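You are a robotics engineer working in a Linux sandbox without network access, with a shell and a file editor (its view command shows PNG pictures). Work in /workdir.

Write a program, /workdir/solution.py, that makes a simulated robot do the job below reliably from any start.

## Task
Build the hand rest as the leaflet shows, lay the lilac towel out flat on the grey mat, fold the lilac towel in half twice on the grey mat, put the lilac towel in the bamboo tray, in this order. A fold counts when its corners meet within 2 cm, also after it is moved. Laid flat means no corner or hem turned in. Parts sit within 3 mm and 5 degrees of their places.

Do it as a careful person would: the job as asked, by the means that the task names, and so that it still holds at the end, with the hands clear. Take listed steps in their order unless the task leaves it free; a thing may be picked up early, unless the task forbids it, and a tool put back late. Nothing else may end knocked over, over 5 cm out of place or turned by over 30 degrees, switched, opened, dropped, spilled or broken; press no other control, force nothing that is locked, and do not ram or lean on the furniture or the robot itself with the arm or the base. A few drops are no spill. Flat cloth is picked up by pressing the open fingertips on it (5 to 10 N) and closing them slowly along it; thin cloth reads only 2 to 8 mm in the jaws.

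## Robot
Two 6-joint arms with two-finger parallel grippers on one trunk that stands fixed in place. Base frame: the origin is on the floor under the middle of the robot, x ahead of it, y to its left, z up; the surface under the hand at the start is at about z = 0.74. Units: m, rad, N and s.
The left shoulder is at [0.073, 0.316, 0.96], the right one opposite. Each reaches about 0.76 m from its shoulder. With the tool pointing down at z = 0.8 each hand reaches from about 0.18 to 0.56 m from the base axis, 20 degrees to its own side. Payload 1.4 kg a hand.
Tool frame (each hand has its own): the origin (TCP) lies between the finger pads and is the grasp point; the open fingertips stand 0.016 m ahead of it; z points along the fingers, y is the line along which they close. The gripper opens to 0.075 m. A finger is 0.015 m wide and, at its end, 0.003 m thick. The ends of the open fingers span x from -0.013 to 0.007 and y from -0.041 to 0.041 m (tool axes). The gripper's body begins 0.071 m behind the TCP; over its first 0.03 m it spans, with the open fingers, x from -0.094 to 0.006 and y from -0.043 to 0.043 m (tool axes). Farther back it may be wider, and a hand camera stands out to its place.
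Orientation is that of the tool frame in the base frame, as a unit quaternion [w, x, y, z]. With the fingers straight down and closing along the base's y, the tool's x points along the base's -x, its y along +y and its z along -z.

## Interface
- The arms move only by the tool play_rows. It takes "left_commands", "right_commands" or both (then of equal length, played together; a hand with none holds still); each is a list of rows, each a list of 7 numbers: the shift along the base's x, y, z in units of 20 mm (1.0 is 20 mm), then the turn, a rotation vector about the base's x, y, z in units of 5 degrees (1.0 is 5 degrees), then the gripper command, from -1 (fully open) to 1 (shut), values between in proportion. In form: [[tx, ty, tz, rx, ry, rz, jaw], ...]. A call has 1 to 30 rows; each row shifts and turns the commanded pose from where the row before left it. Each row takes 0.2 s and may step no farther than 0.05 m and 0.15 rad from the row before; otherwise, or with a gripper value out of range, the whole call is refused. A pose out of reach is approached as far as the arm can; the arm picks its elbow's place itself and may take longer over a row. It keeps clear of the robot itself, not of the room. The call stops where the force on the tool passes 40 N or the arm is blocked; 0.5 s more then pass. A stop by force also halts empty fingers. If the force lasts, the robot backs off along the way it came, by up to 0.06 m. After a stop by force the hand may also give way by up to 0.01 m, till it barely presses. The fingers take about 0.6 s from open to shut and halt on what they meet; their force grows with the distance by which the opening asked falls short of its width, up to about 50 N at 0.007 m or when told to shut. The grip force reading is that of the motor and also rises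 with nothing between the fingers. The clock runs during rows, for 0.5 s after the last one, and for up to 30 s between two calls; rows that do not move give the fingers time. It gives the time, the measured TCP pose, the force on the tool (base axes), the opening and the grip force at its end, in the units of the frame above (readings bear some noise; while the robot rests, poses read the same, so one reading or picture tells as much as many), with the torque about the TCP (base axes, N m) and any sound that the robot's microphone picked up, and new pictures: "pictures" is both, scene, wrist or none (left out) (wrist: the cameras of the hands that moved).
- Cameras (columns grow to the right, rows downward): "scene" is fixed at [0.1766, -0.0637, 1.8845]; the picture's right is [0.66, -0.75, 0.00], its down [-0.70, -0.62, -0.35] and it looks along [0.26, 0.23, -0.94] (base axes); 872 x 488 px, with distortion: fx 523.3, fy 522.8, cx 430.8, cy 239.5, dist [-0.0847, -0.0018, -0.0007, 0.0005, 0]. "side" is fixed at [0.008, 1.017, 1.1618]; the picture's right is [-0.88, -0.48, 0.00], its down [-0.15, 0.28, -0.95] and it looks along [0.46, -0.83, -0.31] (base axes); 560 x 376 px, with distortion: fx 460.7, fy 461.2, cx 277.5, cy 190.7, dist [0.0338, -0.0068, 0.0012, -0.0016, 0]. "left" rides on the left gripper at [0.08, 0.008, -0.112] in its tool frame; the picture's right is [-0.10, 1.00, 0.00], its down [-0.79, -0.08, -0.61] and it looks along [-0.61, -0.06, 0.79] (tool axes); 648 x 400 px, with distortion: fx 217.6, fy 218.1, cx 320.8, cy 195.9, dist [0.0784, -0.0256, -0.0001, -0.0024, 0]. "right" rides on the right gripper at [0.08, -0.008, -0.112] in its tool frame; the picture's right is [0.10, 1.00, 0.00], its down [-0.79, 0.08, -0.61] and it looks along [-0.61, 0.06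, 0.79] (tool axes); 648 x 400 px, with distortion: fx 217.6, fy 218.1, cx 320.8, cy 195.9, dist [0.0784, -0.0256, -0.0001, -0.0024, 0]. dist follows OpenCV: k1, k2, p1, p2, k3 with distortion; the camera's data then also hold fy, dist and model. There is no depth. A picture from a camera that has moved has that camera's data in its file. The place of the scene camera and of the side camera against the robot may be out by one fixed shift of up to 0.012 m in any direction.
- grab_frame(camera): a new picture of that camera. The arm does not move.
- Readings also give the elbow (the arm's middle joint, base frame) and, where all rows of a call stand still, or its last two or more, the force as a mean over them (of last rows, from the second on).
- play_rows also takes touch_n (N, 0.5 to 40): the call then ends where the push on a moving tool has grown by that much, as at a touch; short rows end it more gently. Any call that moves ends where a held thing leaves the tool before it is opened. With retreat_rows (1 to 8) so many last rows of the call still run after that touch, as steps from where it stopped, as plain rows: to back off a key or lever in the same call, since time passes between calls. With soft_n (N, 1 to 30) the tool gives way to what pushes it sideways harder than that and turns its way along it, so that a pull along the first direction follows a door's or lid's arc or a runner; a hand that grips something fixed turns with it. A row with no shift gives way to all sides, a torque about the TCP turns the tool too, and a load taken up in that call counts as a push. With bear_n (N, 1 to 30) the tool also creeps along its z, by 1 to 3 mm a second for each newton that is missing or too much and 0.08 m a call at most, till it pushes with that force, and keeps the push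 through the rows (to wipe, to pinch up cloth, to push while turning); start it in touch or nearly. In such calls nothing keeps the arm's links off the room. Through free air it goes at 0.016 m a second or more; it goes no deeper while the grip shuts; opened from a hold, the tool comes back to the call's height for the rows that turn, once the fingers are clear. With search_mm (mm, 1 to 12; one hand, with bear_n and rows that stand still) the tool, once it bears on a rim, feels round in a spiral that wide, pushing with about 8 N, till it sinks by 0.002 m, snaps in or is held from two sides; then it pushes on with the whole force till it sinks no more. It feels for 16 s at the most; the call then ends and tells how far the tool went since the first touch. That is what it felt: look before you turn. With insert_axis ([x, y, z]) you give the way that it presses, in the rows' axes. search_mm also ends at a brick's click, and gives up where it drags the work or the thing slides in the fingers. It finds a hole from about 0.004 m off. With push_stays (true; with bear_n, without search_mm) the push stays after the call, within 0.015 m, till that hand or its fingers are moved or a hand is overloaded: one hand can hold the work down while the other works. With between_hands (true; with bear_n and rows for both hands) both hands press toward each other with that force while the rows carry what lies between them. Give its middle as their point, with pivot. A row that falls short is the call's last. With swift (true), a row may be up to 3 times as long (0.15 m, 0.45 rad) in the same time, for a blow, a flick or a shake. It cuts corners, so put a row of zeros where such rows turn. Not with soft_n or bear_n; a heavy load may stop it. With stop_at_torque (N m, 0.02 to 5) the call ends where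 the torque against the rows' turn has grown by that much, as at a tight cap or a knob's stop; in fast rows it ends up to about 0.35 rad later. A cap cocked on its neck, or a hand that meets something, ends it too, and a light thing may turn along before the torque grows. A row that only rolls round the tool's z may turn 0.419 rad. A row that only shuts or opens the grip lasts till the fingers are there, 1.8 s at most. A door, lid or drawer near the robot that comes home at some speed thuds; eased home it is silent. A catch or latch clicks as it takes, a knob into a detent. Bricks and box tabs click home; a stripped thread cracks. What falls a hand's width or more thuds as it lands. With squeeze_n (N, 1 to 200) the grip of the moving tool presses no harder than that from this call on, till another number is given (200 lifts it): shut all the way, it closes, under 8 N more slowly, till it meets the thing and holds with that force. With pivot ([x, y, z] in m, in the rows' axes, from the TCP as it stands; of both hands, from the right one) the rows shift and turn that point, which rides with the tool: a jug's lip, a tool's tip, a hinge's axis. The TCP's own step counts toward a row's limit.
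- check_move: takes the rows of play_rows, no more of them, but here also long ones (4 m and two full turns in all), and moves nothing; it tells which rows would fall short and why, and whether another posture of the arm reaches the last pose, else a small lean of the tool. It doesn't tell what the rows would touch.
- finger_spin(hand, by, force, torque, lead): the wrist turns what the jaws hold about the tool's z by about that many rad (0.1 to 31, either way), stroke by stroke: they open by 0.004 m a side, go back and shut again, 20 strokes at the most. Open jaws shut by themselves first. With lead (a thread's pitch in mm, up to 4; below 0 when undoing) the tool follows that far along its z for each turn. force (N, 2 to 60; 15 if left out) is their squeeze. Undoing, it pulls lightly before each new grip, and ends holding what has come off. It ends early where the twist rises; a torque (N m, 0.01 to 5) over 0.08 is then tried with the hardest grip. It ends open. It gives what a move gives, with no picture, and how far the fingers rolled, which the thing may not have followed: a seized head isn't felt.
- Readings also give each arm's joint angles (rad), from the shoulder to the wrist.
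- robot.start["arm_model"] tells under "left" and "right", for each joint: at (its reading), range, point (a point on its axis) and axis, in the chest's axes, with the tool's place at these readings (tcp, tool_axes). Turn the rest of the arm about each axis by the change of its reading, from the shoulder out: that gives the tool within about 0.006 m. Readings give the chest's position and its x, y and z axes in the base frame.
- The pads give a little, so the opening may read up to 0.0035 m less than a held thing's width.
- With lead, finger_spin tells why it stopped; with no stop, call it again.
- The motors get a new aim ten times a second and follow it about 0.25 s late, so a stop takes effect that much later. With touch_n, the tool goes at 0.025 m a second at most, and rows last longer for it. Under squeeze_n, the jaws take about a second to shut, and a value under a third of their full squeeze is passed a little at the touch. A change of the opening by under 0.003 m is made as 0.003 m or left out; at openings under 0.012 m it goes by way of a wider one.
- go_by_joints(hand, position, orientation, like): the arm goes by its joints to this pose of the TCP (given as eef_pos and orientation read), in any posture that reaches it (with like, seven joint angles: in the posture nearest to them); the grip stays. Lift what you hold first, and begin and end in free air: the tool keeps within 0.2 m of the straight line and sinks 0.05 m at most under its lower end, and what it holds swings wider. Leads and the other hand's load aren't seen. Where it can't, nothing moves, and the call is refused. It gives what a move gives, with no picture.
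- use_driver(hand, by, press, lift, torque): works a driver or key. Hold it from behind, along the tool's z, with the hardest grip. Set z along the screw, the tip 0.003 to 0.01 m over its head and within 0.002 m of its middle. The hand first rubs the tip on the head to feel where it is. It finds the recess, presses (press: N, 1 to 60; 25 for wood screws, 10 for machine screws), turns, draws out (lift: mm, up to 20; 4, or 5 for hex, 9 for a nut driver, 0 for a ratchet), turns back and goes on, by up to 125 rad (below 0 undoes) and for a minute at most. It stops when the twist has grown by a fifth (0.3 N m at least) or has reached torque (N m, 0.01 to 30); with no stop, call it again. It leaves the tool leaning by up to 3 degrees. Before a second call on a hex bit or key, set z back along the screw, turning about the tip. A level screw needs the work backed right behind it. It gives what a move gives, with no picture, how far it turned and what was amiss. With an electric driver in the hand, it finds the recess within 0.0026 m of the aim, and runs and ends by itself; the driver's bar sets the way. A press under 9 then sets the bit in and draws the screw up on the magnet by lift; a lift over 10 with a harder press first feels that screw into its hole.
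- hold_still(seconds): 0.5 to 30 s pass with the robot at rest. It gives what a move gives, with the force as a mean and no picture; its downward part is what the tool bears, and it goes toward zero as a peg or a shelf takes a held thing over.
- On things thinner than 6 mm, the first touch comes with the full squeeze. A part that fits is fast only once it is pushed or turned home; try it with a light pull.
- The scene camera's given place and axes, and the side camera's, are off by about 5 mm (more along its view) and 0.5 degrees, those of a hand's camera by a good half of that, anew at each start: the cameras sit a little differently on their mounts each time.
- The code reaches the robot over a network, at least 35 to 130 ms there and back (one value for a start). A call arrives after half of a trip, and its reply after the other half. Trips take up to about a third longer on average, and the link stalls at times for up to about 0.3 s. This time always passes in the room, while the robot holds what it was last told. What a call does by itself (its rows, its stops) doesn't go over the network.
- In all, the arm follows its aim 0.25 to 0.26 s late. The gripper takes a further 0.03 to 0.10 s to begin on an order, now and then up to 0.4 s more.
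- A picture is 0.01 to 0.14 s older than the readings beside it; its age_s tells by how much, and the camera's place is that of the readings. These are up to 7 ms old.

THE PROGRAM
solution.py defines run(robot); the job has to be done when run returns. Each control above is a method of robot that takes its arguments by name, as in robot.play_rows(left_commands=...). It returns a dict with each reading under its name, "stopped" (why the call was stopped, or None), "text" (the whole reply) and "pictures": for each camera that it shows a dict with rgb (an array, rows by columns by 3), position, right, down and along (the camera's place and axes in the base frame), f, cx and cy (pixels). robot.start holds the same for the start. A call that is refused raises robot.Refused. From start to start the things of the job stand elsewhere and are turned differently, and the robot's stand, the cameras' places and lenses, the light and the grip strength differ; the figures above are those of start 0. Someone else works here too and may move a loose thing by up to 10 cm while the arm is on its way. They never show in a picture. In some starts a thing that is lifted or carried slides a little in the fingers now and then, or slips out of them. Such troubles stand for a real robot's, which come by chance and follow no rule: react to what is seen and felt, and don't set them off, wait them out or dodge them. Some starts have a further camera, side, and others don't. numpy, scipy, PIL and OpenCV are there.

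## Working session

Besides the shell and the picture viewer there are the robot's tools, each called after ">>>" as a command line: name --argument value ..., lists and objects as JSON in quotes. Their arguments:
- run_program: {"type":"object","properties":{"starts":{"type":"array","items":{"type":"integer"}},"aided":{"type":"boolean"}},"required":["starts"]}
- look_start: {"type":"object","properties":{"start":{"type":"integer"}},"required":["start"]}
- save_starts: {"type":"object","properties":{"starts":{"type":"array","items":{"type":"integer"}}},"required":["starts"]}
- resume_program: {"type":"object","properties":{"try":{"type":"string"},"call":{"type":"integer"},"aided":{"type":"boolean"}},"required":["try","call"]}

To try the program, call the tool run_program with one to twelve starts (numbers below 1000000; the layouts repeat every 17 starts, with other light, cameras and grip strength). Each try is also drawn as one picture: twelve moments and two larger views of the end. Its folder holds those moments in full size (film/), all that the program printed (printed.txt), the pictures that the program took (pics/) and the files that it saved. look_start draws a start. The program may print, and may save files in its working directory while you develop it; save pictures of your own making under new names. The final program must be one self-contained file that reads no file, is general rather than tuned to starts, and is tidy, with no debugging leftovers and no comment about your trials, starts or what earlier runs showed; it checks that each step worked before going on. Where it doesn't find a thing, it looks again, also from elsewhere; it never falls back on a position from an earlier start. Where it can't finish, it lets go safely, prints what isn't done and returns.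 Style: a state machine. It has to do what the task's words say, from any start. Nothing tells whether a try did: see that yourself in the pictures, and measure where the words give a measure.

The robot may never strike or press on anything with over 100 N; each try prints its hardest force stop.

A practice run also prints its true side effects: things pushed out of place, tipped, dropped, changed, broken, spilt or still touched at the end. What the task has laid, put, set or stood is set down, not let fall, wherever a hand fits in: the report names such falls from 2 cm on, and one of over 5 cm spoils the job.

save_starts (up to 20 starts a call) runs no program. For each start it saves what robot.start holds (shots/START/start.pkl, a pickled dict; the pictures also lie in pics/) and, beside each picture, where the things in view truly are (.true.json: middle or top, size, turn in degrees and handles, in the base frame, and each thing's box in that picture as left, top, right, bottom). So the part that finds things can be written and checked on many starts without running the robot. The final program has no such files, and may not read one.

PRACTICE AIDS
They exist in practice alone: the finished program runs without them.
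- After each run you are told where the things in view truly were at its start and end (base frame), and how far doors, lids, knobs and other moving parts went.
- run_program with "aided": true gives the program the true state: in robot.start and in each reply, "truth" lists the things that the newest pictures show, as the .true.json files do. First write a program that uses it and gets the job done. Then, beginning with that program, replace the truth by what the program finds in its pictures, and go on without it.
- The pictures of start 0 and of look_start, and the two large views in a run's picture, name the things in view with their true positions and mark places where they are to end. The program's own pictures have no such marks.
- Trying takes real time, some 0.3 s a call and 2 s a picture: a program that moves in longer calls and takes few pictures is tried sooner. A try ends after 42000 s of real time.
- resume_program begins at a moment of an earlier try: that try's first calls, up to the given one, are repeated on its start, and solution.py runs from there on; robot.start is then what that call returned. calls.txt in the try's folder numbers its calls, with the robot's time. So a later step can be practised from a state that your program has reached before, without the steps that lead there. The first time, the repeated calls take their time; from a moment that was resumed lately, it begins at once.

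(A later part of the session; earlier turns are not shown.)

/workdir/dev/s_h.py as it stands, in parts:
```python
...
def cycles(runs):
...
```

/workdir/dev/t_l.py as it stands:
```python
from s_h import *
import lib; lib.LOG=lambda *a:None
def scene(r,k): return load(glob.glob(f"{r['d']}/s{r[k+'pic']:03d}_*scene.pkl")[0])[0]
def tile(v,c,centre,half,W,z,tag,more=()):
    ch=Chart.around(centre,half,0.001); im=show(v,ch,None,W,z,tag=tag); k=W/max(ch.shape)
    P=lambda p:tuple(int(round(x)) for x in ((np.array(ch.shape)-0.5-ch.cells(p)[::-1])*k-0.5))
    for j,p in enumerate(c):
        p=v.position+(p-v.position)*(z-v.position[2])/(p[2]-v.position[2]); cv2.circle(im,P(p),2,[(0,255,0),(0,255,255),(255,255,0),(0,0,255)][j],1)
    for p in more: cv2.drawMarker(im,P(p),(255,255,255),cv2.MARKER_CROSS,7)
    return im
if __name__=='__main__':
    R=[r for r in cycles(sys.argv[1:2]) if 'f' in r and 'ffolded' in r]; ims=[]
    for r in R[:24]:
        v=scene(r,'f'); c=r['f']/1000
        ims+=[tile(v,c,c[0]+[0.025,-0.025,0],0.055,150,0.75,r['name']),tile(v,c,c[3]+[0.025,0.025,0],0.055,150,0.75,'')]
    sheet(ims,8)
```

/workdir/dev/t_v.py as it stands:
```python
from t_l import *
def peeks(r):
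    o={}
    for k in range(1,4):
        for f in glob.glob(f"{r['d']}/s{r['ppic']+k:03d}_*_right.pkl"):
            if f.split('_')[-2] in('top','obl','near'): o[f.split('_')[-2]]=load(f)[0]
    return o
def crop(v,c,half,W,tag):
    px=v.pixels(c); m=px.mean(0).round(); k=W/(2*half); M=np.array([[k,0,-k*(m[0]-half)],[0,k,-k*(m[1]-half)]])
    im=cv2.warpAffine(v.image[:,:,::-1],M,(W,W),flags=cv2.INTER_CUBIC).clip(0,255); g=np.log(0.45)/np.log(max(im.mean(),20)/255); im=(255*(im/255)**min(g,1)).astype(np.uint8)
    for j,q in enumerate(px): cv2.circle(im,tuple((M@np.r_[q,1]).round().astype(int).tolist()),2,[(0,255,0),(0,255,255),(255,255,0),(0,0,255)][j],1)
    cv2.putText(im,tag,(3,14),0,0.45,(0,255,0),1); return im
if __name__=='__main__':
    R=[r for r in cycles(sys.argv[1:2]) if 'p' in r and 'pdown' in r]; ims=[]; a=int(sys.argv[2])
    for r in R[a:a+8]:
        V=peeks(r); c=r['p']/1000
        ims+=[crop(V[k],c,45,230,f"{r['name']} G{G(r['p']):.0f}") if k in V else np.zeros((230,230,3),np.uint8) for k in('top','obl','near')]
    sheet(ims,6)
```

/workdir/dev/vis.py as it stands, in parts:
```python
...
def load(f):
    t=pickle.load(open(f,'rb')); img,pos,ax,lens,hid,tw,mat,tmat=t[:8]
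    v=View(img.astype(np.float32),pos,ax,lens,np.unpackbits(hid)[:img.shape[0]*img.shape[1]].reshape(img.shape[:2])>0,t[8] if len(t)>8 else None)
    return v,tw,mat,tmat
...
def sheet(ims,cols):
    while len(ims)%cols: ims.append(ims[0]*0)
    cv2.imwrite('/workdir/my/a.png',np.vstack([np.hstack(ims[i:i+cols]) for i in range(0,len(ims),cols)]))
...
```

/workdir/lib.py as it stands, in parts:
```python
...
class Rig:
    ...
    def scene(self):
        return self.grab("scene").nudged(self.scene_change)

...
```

>>> run_program --starts '[71,77,78,83,84,85,86,87,89,90,91,92]' --aided true

```text
start 71: the program ran to its end; ended at 1026 s after 613 calls; force stops 0; side effects: none; picture: runs/082_start71/film.png
truly, at the start (base frame, m): hand rest foot middle [0.641, 0.435, 0.749], turned 78.0 degrees; wrist cushion middle [0.494, 0.513, 0.76], turned 64.0 degrees; gold post middle [0.383, 0.397, 0.772], turned -6.0 degrees; gold post middle [0.342, 0.414, 0.772], turned 12.0 degrees; gold post middle [0.388, 0.564, 0.772], turned -144.0 degrees; lilac towel middle [0.442, -0.239, 0.759], its own corners [[0.511, -0.144, 0.743], [0.48, -0.274, 0.743], [0.515, -0.323, 0.746], [0.297, -0.2, 0.75]], 35% lying open; grey mat top [0.512, 0.1, 0.741], turned -90.0 degrees; tray top [0.677, -0.23, 0.745], turned -90.0 degrees
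truly, at the end (base frame, m): hand rest foot middle [0.475, 0.458, 0.749], turned 156.0 degrees; wrist cushion middle [0.476, 0.458, 0.821], turned -24.0 degrees; gold post middle [0.539, 0.429, 0.779], turned 82.0 degrees; gold post middle [0.411, 0.487, 0.779], turned 18.0 degrees; gold post middle [0.475, 0.458, 0.779], turned -163.0 degrees; lilac towel middle [0.672, -0.243, 0.757], its own corners [[0.598, -0.183, 0.748], [0.599, -0.184, 0.767], [0.602, -0.171, 0.762], [0.597, -0.171, 0.758]], 26% lying open; grey mat top [0.512, 0.1, 0.741], turned -90.0 degrees; tray top [0.677, -0.23, 0.745], turned -90.0 degrees

start 77: the program ran to its end; ended at 698 s after 442 calls; force stops 0; side effects: none; picture: runs/082_start77/film.png
truly, at the start (base frame, m): hand rest foot middle [0.358, 0.209, 0.75], turned -142.0 degrees; wrist cushion middle [0.518, 0.466, 0.76], turned -54.0 degrees; gold post middle [0.486, 0.254, 0.772], turned 67.0 degrees; gold post middle [0.331, 0.426, 0.772], turned -113.0 degrees; gold post middle [0.549, 0.217, 0.772], turned 18.0 degrees; lilac towel middle [0.331, -0.374, 0.76], its own corners [[0.396, -0.282, 0.743], [0.375, -0.415, 0.742], [0.401, -0.467, 0.744], [0.184, -0.339, 0.748]], 37% lying open; grey mat top [0.412, 0.0, 0.741], turned -90.0 degrees; tray top [0.577, -0.33, 0.745], turned -90.0 degrees; bamboo tray middle [0.577, -0.33, 0.752], turned -90.0 degrees
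truly, at the end (base frame, m): hand rest foot middle [0.374, 0.352, 0.749], turned -172.0 degrees; wrist cushion middle [0.375, 0.353, 0.821], turned 8.0 degrees; gold post middle [0.305, 0.343, 0.779], turned 81.0 degrees; gold post middle [0.444, 0.361, 0.779], turned -127.0 degrees; gold post middle [0.374, 0.352, 0.779], turned -54.0 degrees; lilac towel middle [0.58, -0.338, 0.757], its own corners [[0.508, -0.283, 0.748], [0.503, -0.277, 0.766], [0.502, -0.269, 0.762], [0.503, -0.271, 0.756]], 26% lying open; grey mat top [0.412, 0.0, 0.741], turned -90.0 degrees; tray top [0.577, -0.33, 0.745], turned -90.0 degrees

start 78: the program ran to its end; ended at 1635 s after 917 calls; force stops 0; side effects: none; picture: runs/082_start78/film.png
truly, at the start (base frame, m): hand rest foot middle [0.406, 0.179, 0.75], turned -71.0 degrees; wrist cushion middle [0.452, 0.402, 0.76], turned 105.0 degrees; gold post middle [0.28, 0.196, 0.772], turned -83.0 degrees; gold post middle [0.315, 0.314, 0.772], turned 177.0 degrees; gold post middle [0.269, 0.285, 0.772], turned -50.0 degrees; lilac towel middle [0.335, -0.423, 0.76], its own corners [[0.387, -0.315, 0.743], [0.398, -0.442, 0.743], [0.424, -0.491, 0.746], [0.201, -0.398, 0.749]], 32% lying open; grey mat top [0.412, -0.05, 0.741], turned -90.0 degrees; tray top [0.577, -0.38, 0.745], turned -90.0 degrees; bamboo tray middle [0.577, -0.38, 0.752], turned -90.0 degrees; leaflet middle [0.774, 0.113, 0.873], turned -89.0 degrees
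truly, at the end (base frame, m): hand rest foot middle [0.482, 0.237, 0.749], turned 4.0 degrees; wrist cushion middle [0.482, 0.237, 0.821], turned -176.0 degrees; gold post middle [0.483, 0.236, 0.779], turned -66.0 degrees; gold post middle [0.552, 0.242, 0.779], turned -120.0 degrees; gold post middle [0.412, 0.231, 0.779], turned -56.0 degrees; lilac towel middle [0.576, -0.384, 0.757], its own corners [[0.498, -0.327, 0.748], [0.497, -0.315, 0.753], [0.5, -0.318, 0.76], [0.503, -0.321, 0.765]], 27% lying open; grey mat top [0.412, -0.05, 0.741], turned -90.0 degrees; tray top [0.577, -0.38, 0.745], turned -90.0 degrees

start 83: the program ran to its end; ended at 1557 s after 911 calls; force stops 0; side effects: none; picture: runs/082_start83/film.png
truly, at the start (base frame, m): hand rest foot middle [0.577, 0.367, 0.75], turned 45.0 degrees; wrist cushion middle [0.411, 0.507, 0.76], turned 1.0 degrees; gold post middle [0.421, 0.426, 0.772], turned -106.0 degrees; gold post middle [0.339, 0.568, 0.772], turned 125.0 degrees; gold post middle [0.347, 0.389, 0.772], turned -55.0 degrees; lilac towel middle [0.451, -0.23, 0.761], its own corners [[0.549, -0.17, 0.743], [0.489, -0.274, 0.743], [0.484, -0.34, 0.75], [0.357, -0.132, 0.75]], 30% lying open; grey mat top [0.512, 0.15, 0.741], turned -90.0 degrees; tray top [0.677, -0.18, 0.745], turned -90.0 degrees
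truly, at the end (base frame, m): hand rest foot middle [0.45, 0.511, 0.749], turned 134.0 degrees; wrist cushion middle [0.45, 0.511, 0.821], turned -46.0 degrees; gold post middle [0.4, 0.561, 0.779], turned -88.0 degrees; gold post middle [0.499, 0.461, 0.779], turned 121.0 degrees; gold post middle [0.45, 0.511, 0.779], turned -45.0 degrees; lilac towel middle [0.666, -0.187, 0.757], its own corners [[0.594, -0.124, 0.765], [0.598, -0.122, 0.748], [0.599, -0.114, 0.753], [0.596, -0.108, 0.76]], 27% lying open; grey mat top [0.512, 0.15, 0.741], turned -90.0 degrees; tray top [0.677, -0.18, 0.745], turned -90.0 degrees

start 84: the program ran to its end; ended at 756 s after 488 calls; force stops 0; side effects: none; picture: runs/082_start84/film.png
truly, at the start (base frame, m): hand rest foot middle [0.55, 0.405, 0.749], turned -6.0 degrees; wrist cushion middle [0.522, 0.624, 0.76], turned -84.0 degrees; gold post middle [0.317, 0.486, 0.772], turned 125.0 degrees; gold post middle [0.415, 0.543, 0.772], turned -125.0 degrees; gold post middle [0.361, 0.43, 0.772], turned -21.0 degrees; lilac towel middle [0.385, -0.184, 0.76], its own corners [[0.463, -0.1, 0.743], [0.417, -0.221, 0.742], [0.448, -0.274, 0.746], [0.255, -0.127, 0.749]], 34% lying open; grey mat top [0.462, 0.15, 0.741], turned -90.0 degrees; tray top [0.627, -0.18, 0.745], turned -90.0 degrees
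truly, at the end (base frame, m): hand rest foot middle [0.347, 0.623, 0.749], turned 55.0 degrees; wrist cushion middle [0.348, 0.623, 0.821], turned -125.0 degrees; gold post middle [0.347, 0.623, 0.779], turned 138.0 degrees; gold post middle [0.388, 0.68, 0.779], turned 178.0 degrees; gold post middle [0.307, 0.565, 0.779], turned 3.0 degrees; lilac towel middle [0.625, -0.189, 0.757], its own corners [[0.552, -0.127, 0.765], [0.552, -0.13, 0.748], [0.555, -0.117, 0.751], [0.552, -0.113, 0.755]], 26% lying open; grey mat top [0.462, 0.15, 0.741], turned -90.0 degrees; tray top [0.627, -0.18, 0.745], turned -90.0 degrees

start 85: the program ran to its end; ended at 717 s after 444 calls; force stops 0; side effects: none; picture: runs/082_start85/film.png
truly, at the start (base frame, m): hand rest foot middle [0.501, 0.342, 0.75], turned -159.0 degrees; wrist cushion middle [0.499, 0.481, 0.76], turned -3.0 degrees; gold post middle [0.276, 0.423, 0.772], turned 84.0 degrees; gold post middle [0.305, 0.332, 0.772], turned -16.0 degrees; gold post middle [0.288, 0.472, 0.772], turned -135.0 degrees; lilac towel middle [0.339, -0.218, 0.76], its own corners [[0.403, -0.126, 0.743], [0.368, -0.259, 0.743], [0.385, -0.331, 0.743], [0.221, -0.157, 0.749]], 36% lying open; grey mat top [0.412, 0.1, 0.741], turned -90.0 degrees; tray top [0.577, -0.23, 0.745], turned -90.0 degrees; bamboo tray middle [0.577, -0.23, 0.752], turned -90.0 degrees
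truly, at the end (base frame, m): hand rest foot middle [0.362, 0.616, 0.749], turned -159.0 degrees; wrist cushion middle [0.362, 0.616, 0.821], turned 21.0 degrees; gold post middle [0.362, 0.616, 0.779], turned 102.0 degrees; gold post middle [0.296, 0.591, 0.779], turned -2.0 degrees; gold post middle [0.428, 0.641, 0.779], turned 122.0 degrees; lilac towel middle [0.562, -0.248, 0.757], its own corners [[0.489, -0.179, 0.765], [0.488, -0.177, 0.759], [0.487, -0.19, 0.748], [0.485, -0.185, 0.766]], 26% lying open; grey mat top [0.412, 0.1, 0.741], turned -90.0 degrees; tray top [0.577, -0.23, 0.745], turned -90.0 degrees

start 86: the program ran to its end; ended at 1303 s after 759 calls; force stops 0; side effects: none; picture: runs/082_start86/film.png
truly, at the start (base frame, m): hand rest foot middle [0.505, 0.261, 0.75], turned -171.0 degrees; wrist cushion middle [0.525, 0.435, 0.76], turned 7.0 degrees; gold post middle [0.376, 0.37, 0.772], turned -170.0 degrees; gold post middle [0.597, 0.348, 0.772], turned 2.0 degrees; gold post middle [0.32, 0.334, 0.772], turned 140.0 degrees; lilac towel middle [0.421, -0.288, 0.761], its own corners [[0.495, -0.207, 0.743], [0.45, -0.32, 0.742], [0.476, -0.394, 0.754], [0.302, -0.215, 0.749]], 32% lying open; grey mat top [0.512, 0.05, 0.741], turned -90.0 degrees; tray top [0.677, -0.28, 0.745], turned -90.0 degrees
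truly, at the end (base frame, m): hand rest foot middle [0.457, 0.481, 0.749], turned -157.0 degrees; wrist cushion middle [0.458, 0.482, 0.821], turned 23.0 degrees; gold post middle [0.522, 0.509, 0.779], turned -159.0 degrees; gold post middle [0.393, 0.454, 0.779], turned 21.0 degrees; gold post middle [0.457, 0.482, 0.779], turned 156.0 degrees; lilac towel middle [0.689, -0.275, 0.757], its own corners [[0.624, -0.212, 0.767], [0.624, -0.197, 0.763], [0.621, -0.197, 0.756], [0.618, -0.207, 0.748]], 27% lying open; grey mat top [0.512, 0.05, 0.741], turned -90.0 degrees; tray top [0.677, -0.28, 0.745], turned -90.0 degrees

start 87: the program ran to its end; ended at 451 s after 295 calls; force stops 0; side effects: none; picture: runs/082_start87/film.png
truly, at the start (base frame, m): hand rest foot middle [0.381, 0.238, 0.749], turned 84.0 degrees; wrist cushion middle [0.63, 0.198, 0.76], turned 3.0 degrees; gold post middle [0.485, 0.31, 0.772], turned -2.0 degrees; gold post middle [0.636, 0.278, 0.772], turned -178.0 degrees; gold post middle [0.346, 0.414, 0.772], turned -141.0 degrees; lilac towel middle [0.43, -0.365, 0.759], its own corners [[0.523, -0.297, 0.743], [0.468, -0.412, 0.743], [0.462, -0.482, 0.745], [0.324, -0.272, 0.749]], 36% lying open; grey mat top [0.512, -0.05, 0.741], turned -90.0 degrees; tray top [0.677, -0.38, 0.745], turned -90.0 degrees
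truly, at the end (base frame, m): hand rest foot middle [0.41, 0.361, 0.749], turned 54.0 degrees; wrist cushion middle [0.411, 0.361, 0.821], turned 54.0 degrees; gold post middle [0.452, 0.417, 0.779], turned 13.0 degrees; gold post middle [0.41, 0.361, 0.779], turned -166.0 degrees; gold post middle [0.368, 0.304, 0.779], turned -162.0 degrees; lilac towel middle [0.687, -0.378, 0.757], its own corners [[0.621, -0.301, 0.761], [0.613, -0.322, 0.771], [0.615, -0.313, 0.748], [0.611, -0.305, 0.754]], 27% lying open; grey mat top [0.512, -0.05, 0.741], turned -90.0 degrees; tray top [0.677, -0.38, 0.745], turned -90.0 degrees

start 89: the program ran to its end; ended at 450 s after 293 calls; force stops 0; side effects: none; picture: runs/082_start89/film.png
truly, at the start (base frame, m): hand rest foot middle [0.438, 0.254, 0.749], turned 3.0 degrees; wrist cushion middle [0.497, 0.426, 0.76], turned 62.0 degrees; gold post middle [0.285, 0.263, 0.772], turned -144.0 degrees; gold post middle [0.32, 0.411, 0.772], turned -6.0 degrees; gold post middle [0.262, 0.48, 0.772], turned 33.0 degrees; lilac towel middle [0.353, -0.375, 0.76], its own corners [[0.427, -0.286, 0.743], [0.387, -0.411, 0.743], [0.424, -0.462, 0.746], [0.212, -0.331, 0.751]], 34% lying open; grey mat top [0.412, 0.0, 0.741], turned -90.0 degrees; tray top [0.577, -0.33, 0.745], turned -90.0 degrees; bamboo tray middle [0.577, -0.33, 0.752], turned -90.0 degrees
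truly, at the end (base frame, m): hand rest foot middle [0.41, 0.515, 0.749], turned 78.0 degrees; wrist cushion middle [0.411, 0.515, 0.821], turned 78.0 degrees; gold post middle [0.396, 0.446, 0.779], turned -110.0 degrees; gold post middle [0.425, 0.583, 0.779], turned 9.0 degrees; gold post middle [0.41, 0.515, 0.779], turned 23.0 degrees; lilac towel middle [0.578, -0.333, 0.757], its own corners [[0.502, -0.264, 0.76], [0.504, -0.272, 0.772], [0.501, -0.279, 0.748], [0.498, -0.266, 0.755]], 27% lying open; grey mat top [0.412, 0.0, 0.741], turned -90.0 degrees; tray top [0.577, -0.33, 0.745], turned -90.0 degrees

start 90: the program ran to its end; ended at 451 s after 303 calls; force stops 0; side effects: none; picture: runs/082_start90/film.png
truly, at the start (base frame, m): hand rest foot middle [0.508, 0.223, 0.75], turned -34.0 degrees; wrist cushion middle [0.545, 0.417, 0.76], turned 38.0 degrees; gold post middle [0.297, 0.236, 0.772], turned -71.0 degrees; gold post middle [0.324, 0.344, 0.772], turned -22.0 degrees; gold post middle [0.38, 0.306, 0.772], turned 90.0 degrees; lilac towel middle [0.369, -0.29, 0.759], its own corners [[0.456, -0.215, 0.743], [0.41, -0.335, 0.743], [0.414, -0.399, 0.747], [0.248, -0.214, 0.748]], 35% lying open; grey mat top [0.462, 0.0, 0.741], turned -90.0 degrees; tray top [0.627, -0.33, 0.745], turned -90.0 degrees
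truly, at the end (base frame, m): hand rest foot middle [0.428, 0.481, 0.749], turned 26.0 degrees; wrist cushion middle [0.429, 0.481, 0.821], turned 26.0 degrees; gold post middle [0.365, 0.45, 0.779], turned -33.0 degrees; gold post middle [0.491, 0.512, 0.779], turned -6.0 degrees; gold post middle [0.428, 0.481, 0.779], turned 115.0 degrees; lilac towel middle [0.629, -0.331, 0.757], its own corners [[0.56, -0.255, 0.758], [0.557, -0.268, 0.766], [0.556, -0.272, 0.748], [0.555, -0.257, 0.752]], 27% lying open; grey mat top [0.462, 0.0, 0.741], turned -90.0 degrees; tray top [0.627, -0.33, 0.745], turned -90.0 degrees

start 91: the program ran to its end; ended at 1099 s after 646 calls; force stops 0; side effects: none; picture: runs/082_start91/film.png
truly, at the start (base frame, m): hand rest foot middle [0.553, 0.252, 0.75], turned 123.0 degrees; wrist cushion middle [0.565, 0.485, 0.76], turned 18.0 degrees; gold post middle [0.395, 0.343, 0.772], turned 165.0 degrees; gold post middle [0.336, 0.367, 0.772], turned -79.0 degrees; gold post middle [0.376, 0.445, 0.772], turned 54.0 degrees; lilac towel middle [0.381, -0.246, 0.76], its own corners [[0.458, -0.172, 0.744], [0.412, -0.275, 0.742], [0.43, -0.348, 0.749], [0.272, -0.162, 0.749]], 32% lying open; grey mat top [0.462, 0.05, 0.741], turned -90.0 degrees; tray top [0.627, -0.28, 0.745], turned -90.0 degrees
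truly, at the end (base frame, m): hand rest foot middle [0.404, 0.578, 0.749], turned -147.0 degrees; wrist cushion middle [0.404, 0.578, 0.821], turned 33.0 degrees; gold post middle [0.345, 0.539, 0.779], turned -161.0 degrees; gold post middle [0.404, 0.578, 0.779], turned -55.0 degrees; gold post middle [0.463, 0.616, 0.779], turned 67.0 degrees; lilac towel middle [0.628, -0.286, 0.757], its own corners [[0.555, -0.227, 0.748], [0.554, -0.212, 0.755], [0.557, -0.213, 0.76], [0.553, -0.225, 0.769]], 26% lying open; grey mat top [0.462, 0.05, 0.741], turned -90.0 degrees; tray top [0.627, -0.28, 0.745], turned -90.0 degrees

start 92: the program ran to its end; ended at 426 s after 259 calls; force stops 0; side effects: none; picture: runs/082_start92/film.png
truly, at the start (base frame, m): hand rest foot middle [0.443, 0.247, 0.749], turned -165.0 degrees; wrist cushion middle [0.509, 0.427, 0.76], turned 13.0 degrees; gold post middle [0.282, 0.334, 0.772], turned 173.0 degrees; gold post middle [0.312, 0.422, 0.772], turned 31.0 degrees; gold post middle [0.301, 0.253, 0.772], turned -93.0 degrees; lilac towel middle [0.416, -0.357, 0.761], its own corners [[0.507, -0.294, 0.743], [0.453, -0.402, 0.743], [0.451, -0.466, 0.748], [0.314, -0.263, 0.75]], 32% lying open; grey mat top [0.462, 0.0, 0.741], turned -90.0 degrees; tray top [0.627, -0.33, 0.745], turned -90.0 degrees
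truly, at the end (base frame, m): hand rest foot middle [0.462, 0.314, 0.749], turned 180.0 degrees; wrist cushion middle [0.509, 0.427, 0.76], turned 13.0 degrees; gold post middle [0.317, 0.315, 0.751], turned 96.0 degrees; gold post middle [0.461, 0.314, 0.78], turned 7.0 degrees; gold post middle [0.532, 0.314, 0.78], turned -113.0 degrees; lilac towel middle [0.416, -0.357, 0.761], its own corners [[0.507, -0.294, 0.743], [0.453, -0.402, 0.743], [0.451, -0.466, 0.748], [0.314, -0.263, 0.75]], 32% lying open; grey mat top [0.462, 0.0, 0.741], turned -90.0 degrees; tray top [0.627, -0.33, 0.745], turned -90.0 degrees
```

```bash
cd /workdir; sed -n 5,200p runs/082_start92/log.txt | cut -c1-210 | grep -v "^== recover" | head -120
```

```text
== survey_parts call 44 t=66.6 real=75
   s1 ([False, False, False], [1, 1, 1])
     T st foot(436 242 749)y-165t0 cushion(502 422 760)y13t0 (275 329 772)t0 (305 417 772)t0 (294 248 772)t0
== place_foot call 45 t=66.6 real=81
[47] share foot 0.891 (2 -0 -1)
[47] foot <438.0 242.2 748.1 | 0.0 0.3 14.7> plan(from <435.6 242.5 749.0 | -0.0 -0.0 14.8> to <455.3 309.2 749.0 | 0.0 0.0 -0.2> lift 0.004 cost 0.00 w 0.051)
[53] took s2 l p=(471 253 751) w=51.6
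     T st foot(436 242 749)y-165t0 cushion(502 422 760)y13t0 (275 329 772)t0 (305 417 772)t0 (294 248 772)t0
[56] carried s3 l p=(492 309 756) w=51.3
     T st foot(456 305 751)y180t1 cushion(502 422 760)y13t0 (275 329 772)t0 (305 417 772)t0 (294 248 772)t0
== survey_parts call 63 t=92.3 real=111
   s4 ([False, False, False], [1, 1, 1])
     T st foot(455 309 749)y180t0 cushion(502 422 760)y13t0 (275 329 772)t0 (305 417 772)t0 (294 248 772)t0
== fit_post call 65 t=97.8 real=119
[67] post <296.4 249.4 772.6 | -0.0 0.0 0.0> plan(from <296.3 249.2 772.5 | 0.0 0.0 -12.1> to <525.2 309.4 780.0 | 0.0 0.0 -34.8> lift 0.035 cost 0.00 w 0.021)
[72] took s5 l p=(294 251 776) w=21.2
     T st foot(455 309 749)y180t0 cushion(502 422 760)y13t0 (275 329 772)t0 (305 417 772)t0 (295 248 773)t0
[78] rim 0.00351
[80] share foot 0.829 (2 2 0)
[80] over <457.2 311.3 749.2 | 0.2 -0.2 -180.0> <0.9 0.7 0.3 | -0.0 0.0 0.0> 0.727
[81] over s6 l p=(523 309 804) w=20.9
     T st foot(455 309 749)y180t0 cushion(502 422 760)y13t0 (275 329 772)t0 (305 417 772)t0 (523 304 796)t0
[88] pressed -0.0041 (-2 0 -4)
[89] pressed s7 l p=(523 314 783) w=20.9
     T st foot(455 309 749)y180t0 cushion(502 422 760)y13t0 (275 329 772)t0 (305 417 772)t0 (524 309 780)t1
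== survey_parts call 91 t=132.8 real=167
   s8 ([True, False, False], [1, 1])
     T st foot(455 309 749)y180t0 cushion(502 422 760)y13t0 (275 329 772)t0 (305 417 772)t0 (525 309 780)t0
== fit_post call 93 t=137.7 real=173
[95] post <276.3 330.0 772.6 | -0.0 0.0 -0.0> plan(from <272.3 330.2 772.5 | 0.0 0.0 8.1> to <455.1 309.6 780.0 | 0.0 0.0 1.4> lift 0.035 cost 0.00 w 0.021)
[99] took s9 l p=(273 329 777) w=20.9
     T st foot(455 309 749)y180t0 cushion(502 422 760)y13t0 (276 328 773)t0 (305 417 772)t0 (525 309 780)t0
[115] trouble s9
     T st foot(455 309 749)y180t0 cushion(502 422 760)y13t0 (266 319 751)t90 (305 417 772)t0 (525 309 780)t0
fit post: the post did not meet its seat
== survey_parts call 116 t=171.5 real=214
   s10 ([True, False, False], [0, 1])
     T st foot(455 309 749)y180t0 cushion(502 422 760)y13t0 (266 319 751)t90 (305 417 772)t0 (525 309 780)t0
== fit_post call 117 t=171.5 real=216
[119] post <306.9 419.3 772.6 | -0.0 0.0 0.0> plan(from <305.3 417.2 772.5 | 0.0 0.0 61.5> to <455.1 309.6 780.0 | 0.0 0.0 37.4> lift 0.035 cost 0.03 w 0.021)
[125] took s11 l p=(304 416 778) w=21.2
     T st foot(455 309 749)y180t0 cushion(502 422 760)y13t0 (266 319 751)t90 (305 417 773)t0 (525 309 780)t0
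[130] rim 0.000114
[132] share foot 1 (1 2 0)
[132] over <456.6 311.4 749.1 | -0.0 -0.9 179.9> <0.5 -0.2 0.0 | -0.0 0.0 0.0> 0.71
[133] over s12 l p=(453 308 804) w=21.2
     T st foot(455 309 749)y180t0 cushion(502 422 760)y13t0 (266 319 751)t90 (456 308 798)t0 (525 309 780)t0
[139] pressed -0.00348 (-1 -1 -3)
[140] pressed s13 l p=(451 308 782) w=21.2
     T st foot(455 309 749)y180t0 cushion(502 422 760)y13t0 (266 319 751)t90 (454 309 780)t0 (525 309 780)t0
== survey_parts call 142 t=204.1 real=262
   s14 ([True, True, False], [0])
     T st foot(455 309 749)y180t0 cushion(502 422 760)y13t0 (266 319 751)t90 (454 309 780)t0 (525 309 780)t0
== stand_post call 144 t=208.1 real=267
[146] post <267.1 319.3 751.2 | -8.0 89.7 8.0> plan(from <263.3 321.2 751.0 | -7.9 89.8 7.9> to <419.3 213.2 772.5 | 0.0 0.0 36.0> lift 0.012 cost 0.13 w 0.021)
[154] took s15 l p=(277 322 748) w=20.9
     T st foot(455 309 749)y180t0 cushion(502 422 760)y13t0 (266 317 751)t90 (454 309 780)t0 (525 309 780)t0
   !stop 156 stopped in row 1 (left hand): the held thing left the tool; the commanded pose is now the measured one
[158] trouble s15
     T st foot(455 309 749)y180t0 cushion(502 422 760)y13t0 (286 320 751)t90 (454 309 780)t0 (525 309 780)t0
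stand post: the post is not in the hand
== survey_parts call 159 t=229.6 real=284
   s16 ([True, True, False], [0])
     T st foot(455 309 749)y180t0 cushion(502 422 760)y13t0 (286 320 751)t90 (454 309 780)t0 (525 309 780)t0
== stand_post call 160 t=229.6 real=286
[162] post <287.2 321.1 751.1 | -9.9 89.6 9.9> plan(from <284.3 321.2 751.0 | -7.9 89.8 7.9> to <419.3 213.2 772.5 | 0.0 0.0 0.0> lift 0.012 cost 0.13 w 0.021)
[169] took s17 l p=(297 325 749) w=20.9
     T st foot(455 309 749)y180t0 cushion(502 422 760)y13t0 (286 320 751)t90 (454 309 780)t0 (525 309 780)t0
   !stop 171 stopped in row 4 (left hand): the held thing left the tool; the commanded pose is now the measured one
[173] trouble s17
     T st foot(455 309 749)y180t0 cushion(502 422 760)y13t0 (310 310 751)t90 (454 309 780)t0 (525 309 780)t0
stand post: the post is not in the hand
== survey_parts call 174 t=263.5 real=329
   s18 ([True, True, False], [0])
     T st foot(455 309 749)y180t0 cushion(502 422 760)y13t0 (310 310 751)t90 (454 309 780)t0 (525 309 780)t0
== stand_post call 175 t=263.5 real=331
[177] post <311.1 311.1 751.0 | -4.5 89.9 4.5> plan(from <311.3 312.2 751.0 | -7.9 89.8 7.9> to <371.3 501.2 772.5 | -171.2 55.6 0.0> lift 0.012 cost 0.15 w 0.021)
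   !! 178 ["left hand out of reach, approached as far as the arm can: row 1 (row 1: the arm would meet the robot's body; short by 0.015 m and 0.07 rad)"]
   !! 179 ["left hand out of reach, approached as far as the arm can: row 1 (row 1: the arm would meet the robot's body; short by 0.023 m and 0.035 rad)"]
   !! 180 ["left hand out of reach, approached as far as the arm can: row 1 (row 1: the arm would meet the robot's body; short by 0.025 m and 0.035 rad)"]
[180] trouble s18
     T st foot(455 309 749)y180t0 cushion(502 422 760)y13t0 (310 310 751)t90 (454 309 780)t0 (525 309 780)t0
stand post: the fingers met something over the post
== survey_parts call 181 t=277.1 real=345
   s19 ([True, True, False], [0])
     T st foot(455 309 749)y180t0 cushion(502 422 760)y13t0 (310 310 751)t90 (454 309 780)t0 (525 309 780)t0
== stand_post call 182 t=277.1 real=346
[184] post <310.6 311.8 751.0 | -4.8 89.9 4.8> plan(from <311.3 312.2 751.0 | -7.9 89.8 7.9> to <371.3 501.2 772.5 | -171.2 55.6 0.0> lift 0.012 cost 0.15 w 0.021)
   !! 185 ["left hand out of reach, approached as far as the arm can: row 1 (row 1: the arm would meet the robot's body; short by 0.014 m and 0.052 rad)"]
   !! 186 ["left hand out of reach, approached as far as the arm can: row 1 (row 1: the arm would meet the robot's body; short by 0.024 m and 0.035 rad)"]
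   !! 187 ["left hand out of reach, approached as far as the arm can: row 1 (row 1: the arm would meet the robot's body; short by 0.023 m and 0.035 rad)"]
[187] trouble s19
     T st foot(455 309 749)y180t0 cushion(502 422 760)y13t0 (310 310 751)t90 (454 309 780)t0 (525 309 780)t0
stand post: the fingers met something over the post
== survey_parts call 188 t=290.6 real=360
   s20 ([True, True, False], [0])
     T st foot(455 309 749)y180t0 cushion(502 422 760)y13t0 (310 310 751)t90 (454 309 780)t0 (525 309 780)t0
== stand_post call 189 t=290.6 real=361
[191] post <311.1 310.5 751.0 | -4.7 89.9 4.7> plan(from <311.3 312.2 751.0 | -7.9 89.8 7.9> to <371.3 501.2 772.5 | -171.2 55.6 0.0> lift 0.012 cost 0.15 w 0.021)
   !! 192 ["left hand out of reach, approached as far as the arm can: row 1 (row 1: the arm would meet the robot's body; short by 0.014 m and 0.052 rad)"]
   !! 193 ["left hand out of reach, approached as far as the arm can: row 1 (row 1: the arm would meet the robot's body; short by 0.024 m and 0.035 rad)"]
   !! 194 ["left hand out of reach, approached as far as the arm can: row 1 (row 1: the arm would meet the robot's body; short by 0.024 m and 0.035 rad)"]
[194] trouble s20
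     T st foot(455 309 749)y180t0 cushion(502 422 760)y13t0 (310 310 751)t90 (454 309 780)t0 (525 309 780)t0
stand post: the fingers met something over the post
== survey_parts call 195 t=303.9 real=375
   s21 ([True, True, False], [0])
     T st foot(455 309 749)y180t0 cushion(502 422 760)y13t0 (310 310 751)t90 (454 309 780)t0 (525 309 780)t0
== stand_post call 196 t=303.9 real=377
[198] post <311.3 312.1 751.0 | -4.7 89.9 4.7> plan(from <311.3 312.2 751.0 | -7.9 89.8 7.9> to <371.3 501.2 772.5 | -171.2 55.6 0.0> lift 0.012 cost 0.15 w 0.021)
   !! 199 ["left hand out of reach, approached as far as the arm can: row 1 (row 1: the arm would meet the robot's body; short by 0.016 m and 0.052 rad)"]
   !! 200 ["left hand out of reach, approached as far as the arm can: row 1 (row 1: the arm would meet the robot's body; short by 0.024 m and 0.035 rad)"]
   !! 201 ["left hand out of reach, approached as far as the arm can: row 1 (row 1: the arm would meet the robot's body; short by 0.024 m and 0.035 rad)"]
[201] trouble s21
     T st foot(455 309 749)y180t0 cushion(502 422 760)y13t0 (310 310 751)t90 (454 309 780)t0 (525 309 780)t0
stand post: the fingers met something over the post
== survey_parts call 202 t=317.5 real=390
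   s22 ([True, True, False], [0])
     T st foot(455 309 749)y180t0 cushion(502 422 760)y13t0 (310 310 751)t90 (454 309 780)t0 (525 309 780)t0
== stand_post call 203 t=317.5 real=392
```

```bash
cd /workdir && tail -22 runs/082_start87/log.txt | cut -c1-200; python3 dev/s_h.py 082 | cut -c1-170
```

```text
[274] corners (344 123 764) (0 0 0 8 2 5 13 -3 10 23)
[274] gap 0.0266
== put_away call 274 t=401.9 real=706
[276] look right (503 -21 756) (-5 4 11) 0.542
[278] touch (496 -16 751)
[279] bear (496 -15 750)
[281] shut (484 -0 750)
[283] pinched s44 r p=(484 -0 760) w=6.1
     T open 0.26 (353 124 758) (350 106 768) (349 112 744) (344 117 750) gaps [18, 12, 11, 6, 12, 7]
[285] off (3 -0 1)
[287] off (2 1 1)
[288] down s45 r p=(751 -439 772) w=3.9
     T open 0.26 (632 -305 761) (624 -326 771) (626 -317 748) (622 -309 754) gaps [22, 13, 10, 9, 17, 8]
== survey_towel call 290 t=436.6 real=867
[292] tray 0.602 (695 -386) 0
   s46 area 0.27
     T open 0.27 (632 -305 761) (624 -326 771) (626 -317 748) (622 -309 754) gaps [22, 13, 10, 9, 17, 8]
== check_tray call 292 t=441.6 real=872
[292] rectangle (151 150 160 152) 0.0062 -0.0168
[295] corners (622 -325 768) (0 0 0 -10 2 -13 4 -14 2 -7)
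[295] gap 0.0146 0.003 True
END 1
82_71  L-25   5 R-23  10 
82_71  L  0  12 R  1  14 |l 4.0   0  10, -3  19, -4   6 G19/26 |6.7   2   9, -9  20,-11   6 G22/20 
82_71  L -3   5 R -7  17 |l 3.8  -5  10,  1  14,  4   3 G14/23 |6.1  -1  12,  4  12,  1  -1 G13/11 p:END 3;
82_77  L -4   7 R-23  19 
82_77  L -4   3 R -5  18 |r 4.3 -10  10, -7  17,  1  12 G18/21 |6.1  -5  12, -6  14, -5   6 G15/13 p:END 2;
82_78  L-18  15 R-40  23 
82_78  L  5  14 R  1  19 |r 4.2   7  16, -3  12,  2  14 G17/ 0 
82_78  L -4   7 R -5  18 |r 4.2  -5   7, -9  14,  0   9 G17/ 0 
82_78  L-10  13 R -6  17 |r 4.2 -13  13, -9  23, -4  18 G25/24 |7.1  -8  13, -4  18, -4   8 G18/21 
82_78  L  2   6 R -1  15 |r 4.2   3   6,  1  10,  5   1 G10/20 |6.3   0   6,  0   9, -4  -8 G17/18 
82_78  L -4   8 R -5  16 |r 4.2  -5  10, -4   9,  7  10 G12/18 |5.9  -1  12,  2   9,  5   6 G12/14 p:END 6;
82_83  L -1   6 R  5   9 |l 4.2  -1   6,  7  22,  7   0 G23/28 |6.4   1   4,  8  16,  0  -6 G23/25 
82_83  L-51   4 R-11  11 
82_83  L-22   8 R  8  12 
82_83  L-27  -3 R-26  -1 
82_83  L-17   7 R -7   7 
82_83  L -3   2 R -3  11 |l 3.9  -3   3, -2  13, -1  -2 G15/22 |5.0   1   8, -2  14, -4  -2 G16/16 p:END 6;
82_84  L  7  16 R -3  18 |l 4.1   5  11,  0  13,  2   5 G13/18 |6.7  11  17,  6  19,  5   9 G20/ 0 
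82_84  L  3  18 R -3  25 |l 4.1   2  13,  4  16, 11   5 G16/23 |7.5   3  13,  0  17,  0   3 G17/16 p:END 2;
82_85  L -9   7 R -4  15 |l 3.7 -10   2,  1  26,  0   8 G26/33 
82_85  L -2   5 R -6  14 |l 6.3  -5  12, -1  14,  3  10 G14/23 |4.8   1  13,  2  11, -2   5 G13/ 9 p:END 2;
82_86  L -7  11 R  3  18 |r 4.1  -7  11,  2  16,  7   3 G16/26 |7.6  -2  10,  3  16,  1   0 G16/18 
82_86  L -1  15 R  0  17 |r 4.1   0  14, -2   4,  2   0 G14/15 |6.2   1  16, -1   9, -3  -3 G19/21 
82_86  L-29  11 R -7  17 
82_86  L  0   8 R -5  17 |r 4.3   1  10,  4   7, 16  -2 G19/21 |6.2   3  10,  6  10,  5  -5 G15/15 p:END 4;
82_87  L -5   4 R  1  11 |r 4.1  -6   5,  4  12,  1  -2 G14/27 |6.1  -4   8,  6  12, -2  -9 G22/15 p:END 1;
82_89  L -5   9 R -4  17 |r 4.1  -5  11,  1  15,  6  12 G15/18 |6.4  -3  13,  1  15,  3   7 G15/14 p:END 1;
82_90  L  0  11 R -7  14 |r 3.8  -3  12,  4  16,  9   7 G16/24 |6.2  -1  15,  4  18,  1   4 G18/10 p:END 1;
82_91  L -7   6 R -3  13 |r 4.4  -6   8, -4   3,  1  -5 G15/16 |5.3  -4   5, -4   1, -7 -15 G20/20 
82_91  L  1   4 R -2  15 |r 4.8  -1   2, -4   3, -1  -7 G10/22 |4.6   1   6,  4   3,  2 -11 G17/23 
82_91  L  0   8 R  3  15 |r 4.6   3  16,  5  -2,  2  -2 G18/24 |6.2   6  17,  4   2, -5   0 G20/20 
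82_91  L -4   6 R -1  19 |r 4.6  -4  12, -1  12,  2   6 G13/19 |4.8  -2  15,  2  14, -2   2 G15/15 p:END 4;
```

```bash
cd /workdir && python3 dev/pz.py runs/082_start92 99 100 101 102 103 104 105 106 107 108 109 110 111 112 113 114 115 154 155 156 169 170 171 177 178 179 180 2>&1 | cut -c1-220; cat dev/pz.py; grep -A12 -- "^--- 10[2-6] " runs/082_start92/texts.txt | grep -i "^---\|stopp\|left_force\|sound\|left_width" | cut -c1-220
```

```text
Traceback (most recent call last):
  File "/workdir/dev/pz.py", line 4, in <module>
    t=open(f'/workdir/runs/{sys.argv[1]}/texts.txt').read().split('\n--- ')
      ~~~~^^^^^^^^^^^^^^^^^^^^^^^^^^^^^^^^^^^^^^^^^^
FileNotFoundError: [Errno 2] No such file or directory: '/workdir/runs/runs/082_start92/texts.txt'
import sys,re,numpy as np
sys.path.insert(0,'/workdir')
from lib import *
t=open(f'/workdir/runs/{sys.argv[1]}/texts.txt').read().split('\n--- ')
for n in sys.argv[2:]:
    b=[x for x in t if x.lstrip('- ').startswith(n+' ')][0]
    o=[n]
    for side in SIDES:
        m=re.search(side+r'_eef_pos: (.*)',b)
        if not m: continue
        p=eval(m[1]); q=eval(re.search(side+r'_orientation: (.*)',b)[1]); _,A=read_pose({side+'_eef_pos':p,side+'_orientation':q},side)
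        o.append(f"{side[0]} {np.round(p,3)} yaw {tool_yaw(A):.2f} tilt {np.arccos(-A[2,2]):.2f} az {azimuth(side,p):.2f}")
    print(*o)
--- 102 play_rows {'left_commands': 2}
left_force: [-2.8, -0.3, 4.6]
left_width: 0.0203
--- 103 play_rows {'left_commands': 2}
left_force: [-2.2, -0.1, 7.9]
left_width: 0.0203
--- 104 play_rows {'left_commands': 2}
left_force: [-1.7, -1.0, 10.4]
left_width: 0.0203
--- 105 play_rows {'left_commands': 2}
left_force: [1.9, 0.0, 15.1]
left_width: 0.0203
--- 106 play_rows {'left_commands': 1, 'touch_n': 4}
left_force: [-0.6, 0.6, 0.3]
left_width: 0.0203
```

```bash
cd /workdir && python3 dev/pz.py 082_start92 99 100 101 102 105 106 107 108 109 110 111 112 113 114 115 153 154 155 156 169 170 171 177 178 179 180 2>&1 | cut -c1-62; for n in 100 101 106 107 108 112 113 114 155 156 170 171; do grep -A14 -- "^--- $n " runs/082_start92/texts.txt | grep -i "^---\|stopp\|left_force\|sound\|left_width\|heard" | cut -c1-130 | tr '\n' ' '; echo; done; grep -n "!!" runs/082_start92/log.txt | wc -l; tail -5 runs/082_start92/log.txt | cut -c1-200
```

```text
99
100 l [0.278 0.334 0.825] yaw 0.17 tilt 0.03 az 0.15 r [ 0.132
101 l [0.458 0.295 0.83 ] yaw 0.05 tilt 0.04 az -0.01 r [ 0.13
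102 l [0.455 0.296 0.825] yaw 0.05 tilt 0.02 az -0.01 r [ 0.13
105 l [0.455 0.296 0.824] yaw 0.05 tilt 0.02 az -0.01 r [ 0.13
106 l [0.454 0.296 0.825] yaw 0.05 tilt 0.02 az -0.01 r [ 0.13
107 l [0.454 0.296 0.825] yaw 0.05 tilt 0.02 az -0.01 r [ 0.13
108 l [0.279 0.333 0.825] yaw 0.17 tilt 0.02 az 0.15 r [ 0.132
109 l [0.278 0.334 0.806] yaw 0.17 tilt 0.02 az 0.16 r [ 0.132
110 l [0.268 0.332 0.802] yaw 0.16 tilt 0.01 az 0.15 r [ 0.132
111 l [0.27  0.332 0.802] yaw 0.17 tilt 0.01 az 0.15 r [ 0.132
112 l [0.272 0.332 0.802] yaw 0.16 tilt 0.01 az 0.15 r [ 0.132
113 l [0.269 0.331 0.801] yaw 0.16 tilt 0.01 az 0.15 r [ 0.132
114 l [0.271 0.332 0.801] yaw 0.16 tilt 0.00 az 0.15 r [ 0.132
115 l [0.272 0.332 0.866] yaw 0.16 tilt 0.00 az 0.15 r [ 0.132
153 l [0.286 0.326 0.76 ] yaw 0.20 tilt 0.44 az 0.12 r [ 0.132
154
155 l [0.288 0.326 0.79 ] yaw 0.20 tilt 0.43 az 0.12 r [ 0.132
156 l [0.288 0.325 0.792] yaw 0.20 tilt 0.42 az 0.11 r [ 0.132
169
170 l [0.308 0.328 0.791] yaw 0.20 tilt 0.43 az 0.11 r [ 0.132
171 l [0.331 0.304 0.803] yaw 0.16 tilt 0.09 az 0.01 r [ 0.132
177
178 l [0.296 0.312 0.812] yaw 0.20 tilt 0.53 az 0.05 r [ 0.132
179 l [0.295 0.312 0.812] yaw 0.20 tilt 0.53 az 0.05 r [ 0.132
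180 l [0.295 0.312 0.812] yaw 0.20 tilt 0.53 az 0.05 r [ 0.132
--- 100 play_rows {'left_commands': 2} left_force: [0.2, 0.7, -2.3] left_width: 0.0209 
--- 101 play_rows {'left_commands': 8} left_force: [-3.1, 0.6, 1.4] left_width: 0.0215 
--- 106 play_rows {'left_commands': 1, 'touch_n': 4} left_force: [-0.6, 0.6, 0.3] left_width: 0.0203 
--- 107 play_rows {'left_commands': 6, 'bear_n': 6, 'insert_axis': [0, 0, -1]} left_force: [1.1, -0.1, 6.8] left_width: 0.0203 
--- 108 play_rows {'left_commands': 11} left_force: [1.6, 0.2, -1.0] left_width: 0.0206 
--- 112 play_rows {'left_commands': 2} left_force: [-0.9, 0.1, 15.5] left_width: 0.0206 
--- 113 play_rows {'left_commands': 1, 'touch_n': 4} left_force: [-0.6, 0.7, -0.8] left_width: 0.0206 
--- 114 play_rows {'left_commands': 4} left_force: [-1.9, -0.5, 0.1] left_width: 0.0365 
--- 155 play_rows {'left_commands': 2} left_force: [0.7, 0.3, -1.9] left_width: 0.0217 
--- 156 play_rows {'left_commands': 16} left_force: [0.1, 1.4, -0.5] left_width: 0.0 
--- 170 play_rows {'left_commands': 2} left_force: [1.5, 0.9, -1.6] left_width: 0.0209 
--- 171 play_rows {'left_commands': 16} left_force: [2.5, 0.3, -0.9] left_width: 0.0 
36
== recover call 257 t=422.2 real=506
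== survey_parts call 258 t=425.8 real=508
   s30 ([True, True, False], [0])
     T st foot(455 309 749)y180t0 cushion(502 422 760)y13t0 (310 310 751)t90 (454 309 780)t0 (525 309 780)t0
Not done: build the hand rest, lay the towel out flat, fold the towel once, fold the towel again, put the towel in the tray
```

```bash
cd /workdir && cat > dev/t_y.py <<'E'
from t_v import *
from t_o import scene
def low(r):
    f=glob.glob(f"{r['d']}/s{r['ppic']+1:03d}_*_right.pkl") if 'check' in ''.join(glob.glob(f"{r['d']}/s{r['ppic']+1:03d}_*")) else []
    return load(f[0])[0] if f else peeks(r).get('near')
if __name__=='__main__':
    R=[r for r in cycles(sys.argv[1:2]) if 'p' in r and 'pdown' in r and r['name'].split('_')[1] in sys.argv[2:]]; ims=[]
    for r in R:
        c=r['p']/1000; v=low(r)
        ims+=[crop(scene(r,'p'),c,22,330,f"{r['name']} G{G(r['p']):.0f}"),crop(v,c,45,330,'') if v else np.zeros((330,330,3),np.uint8)]
    sheet(ims,4)
E
python3 dev/t_y.py 082 87 90 89 77
```

```text
(no output)
```

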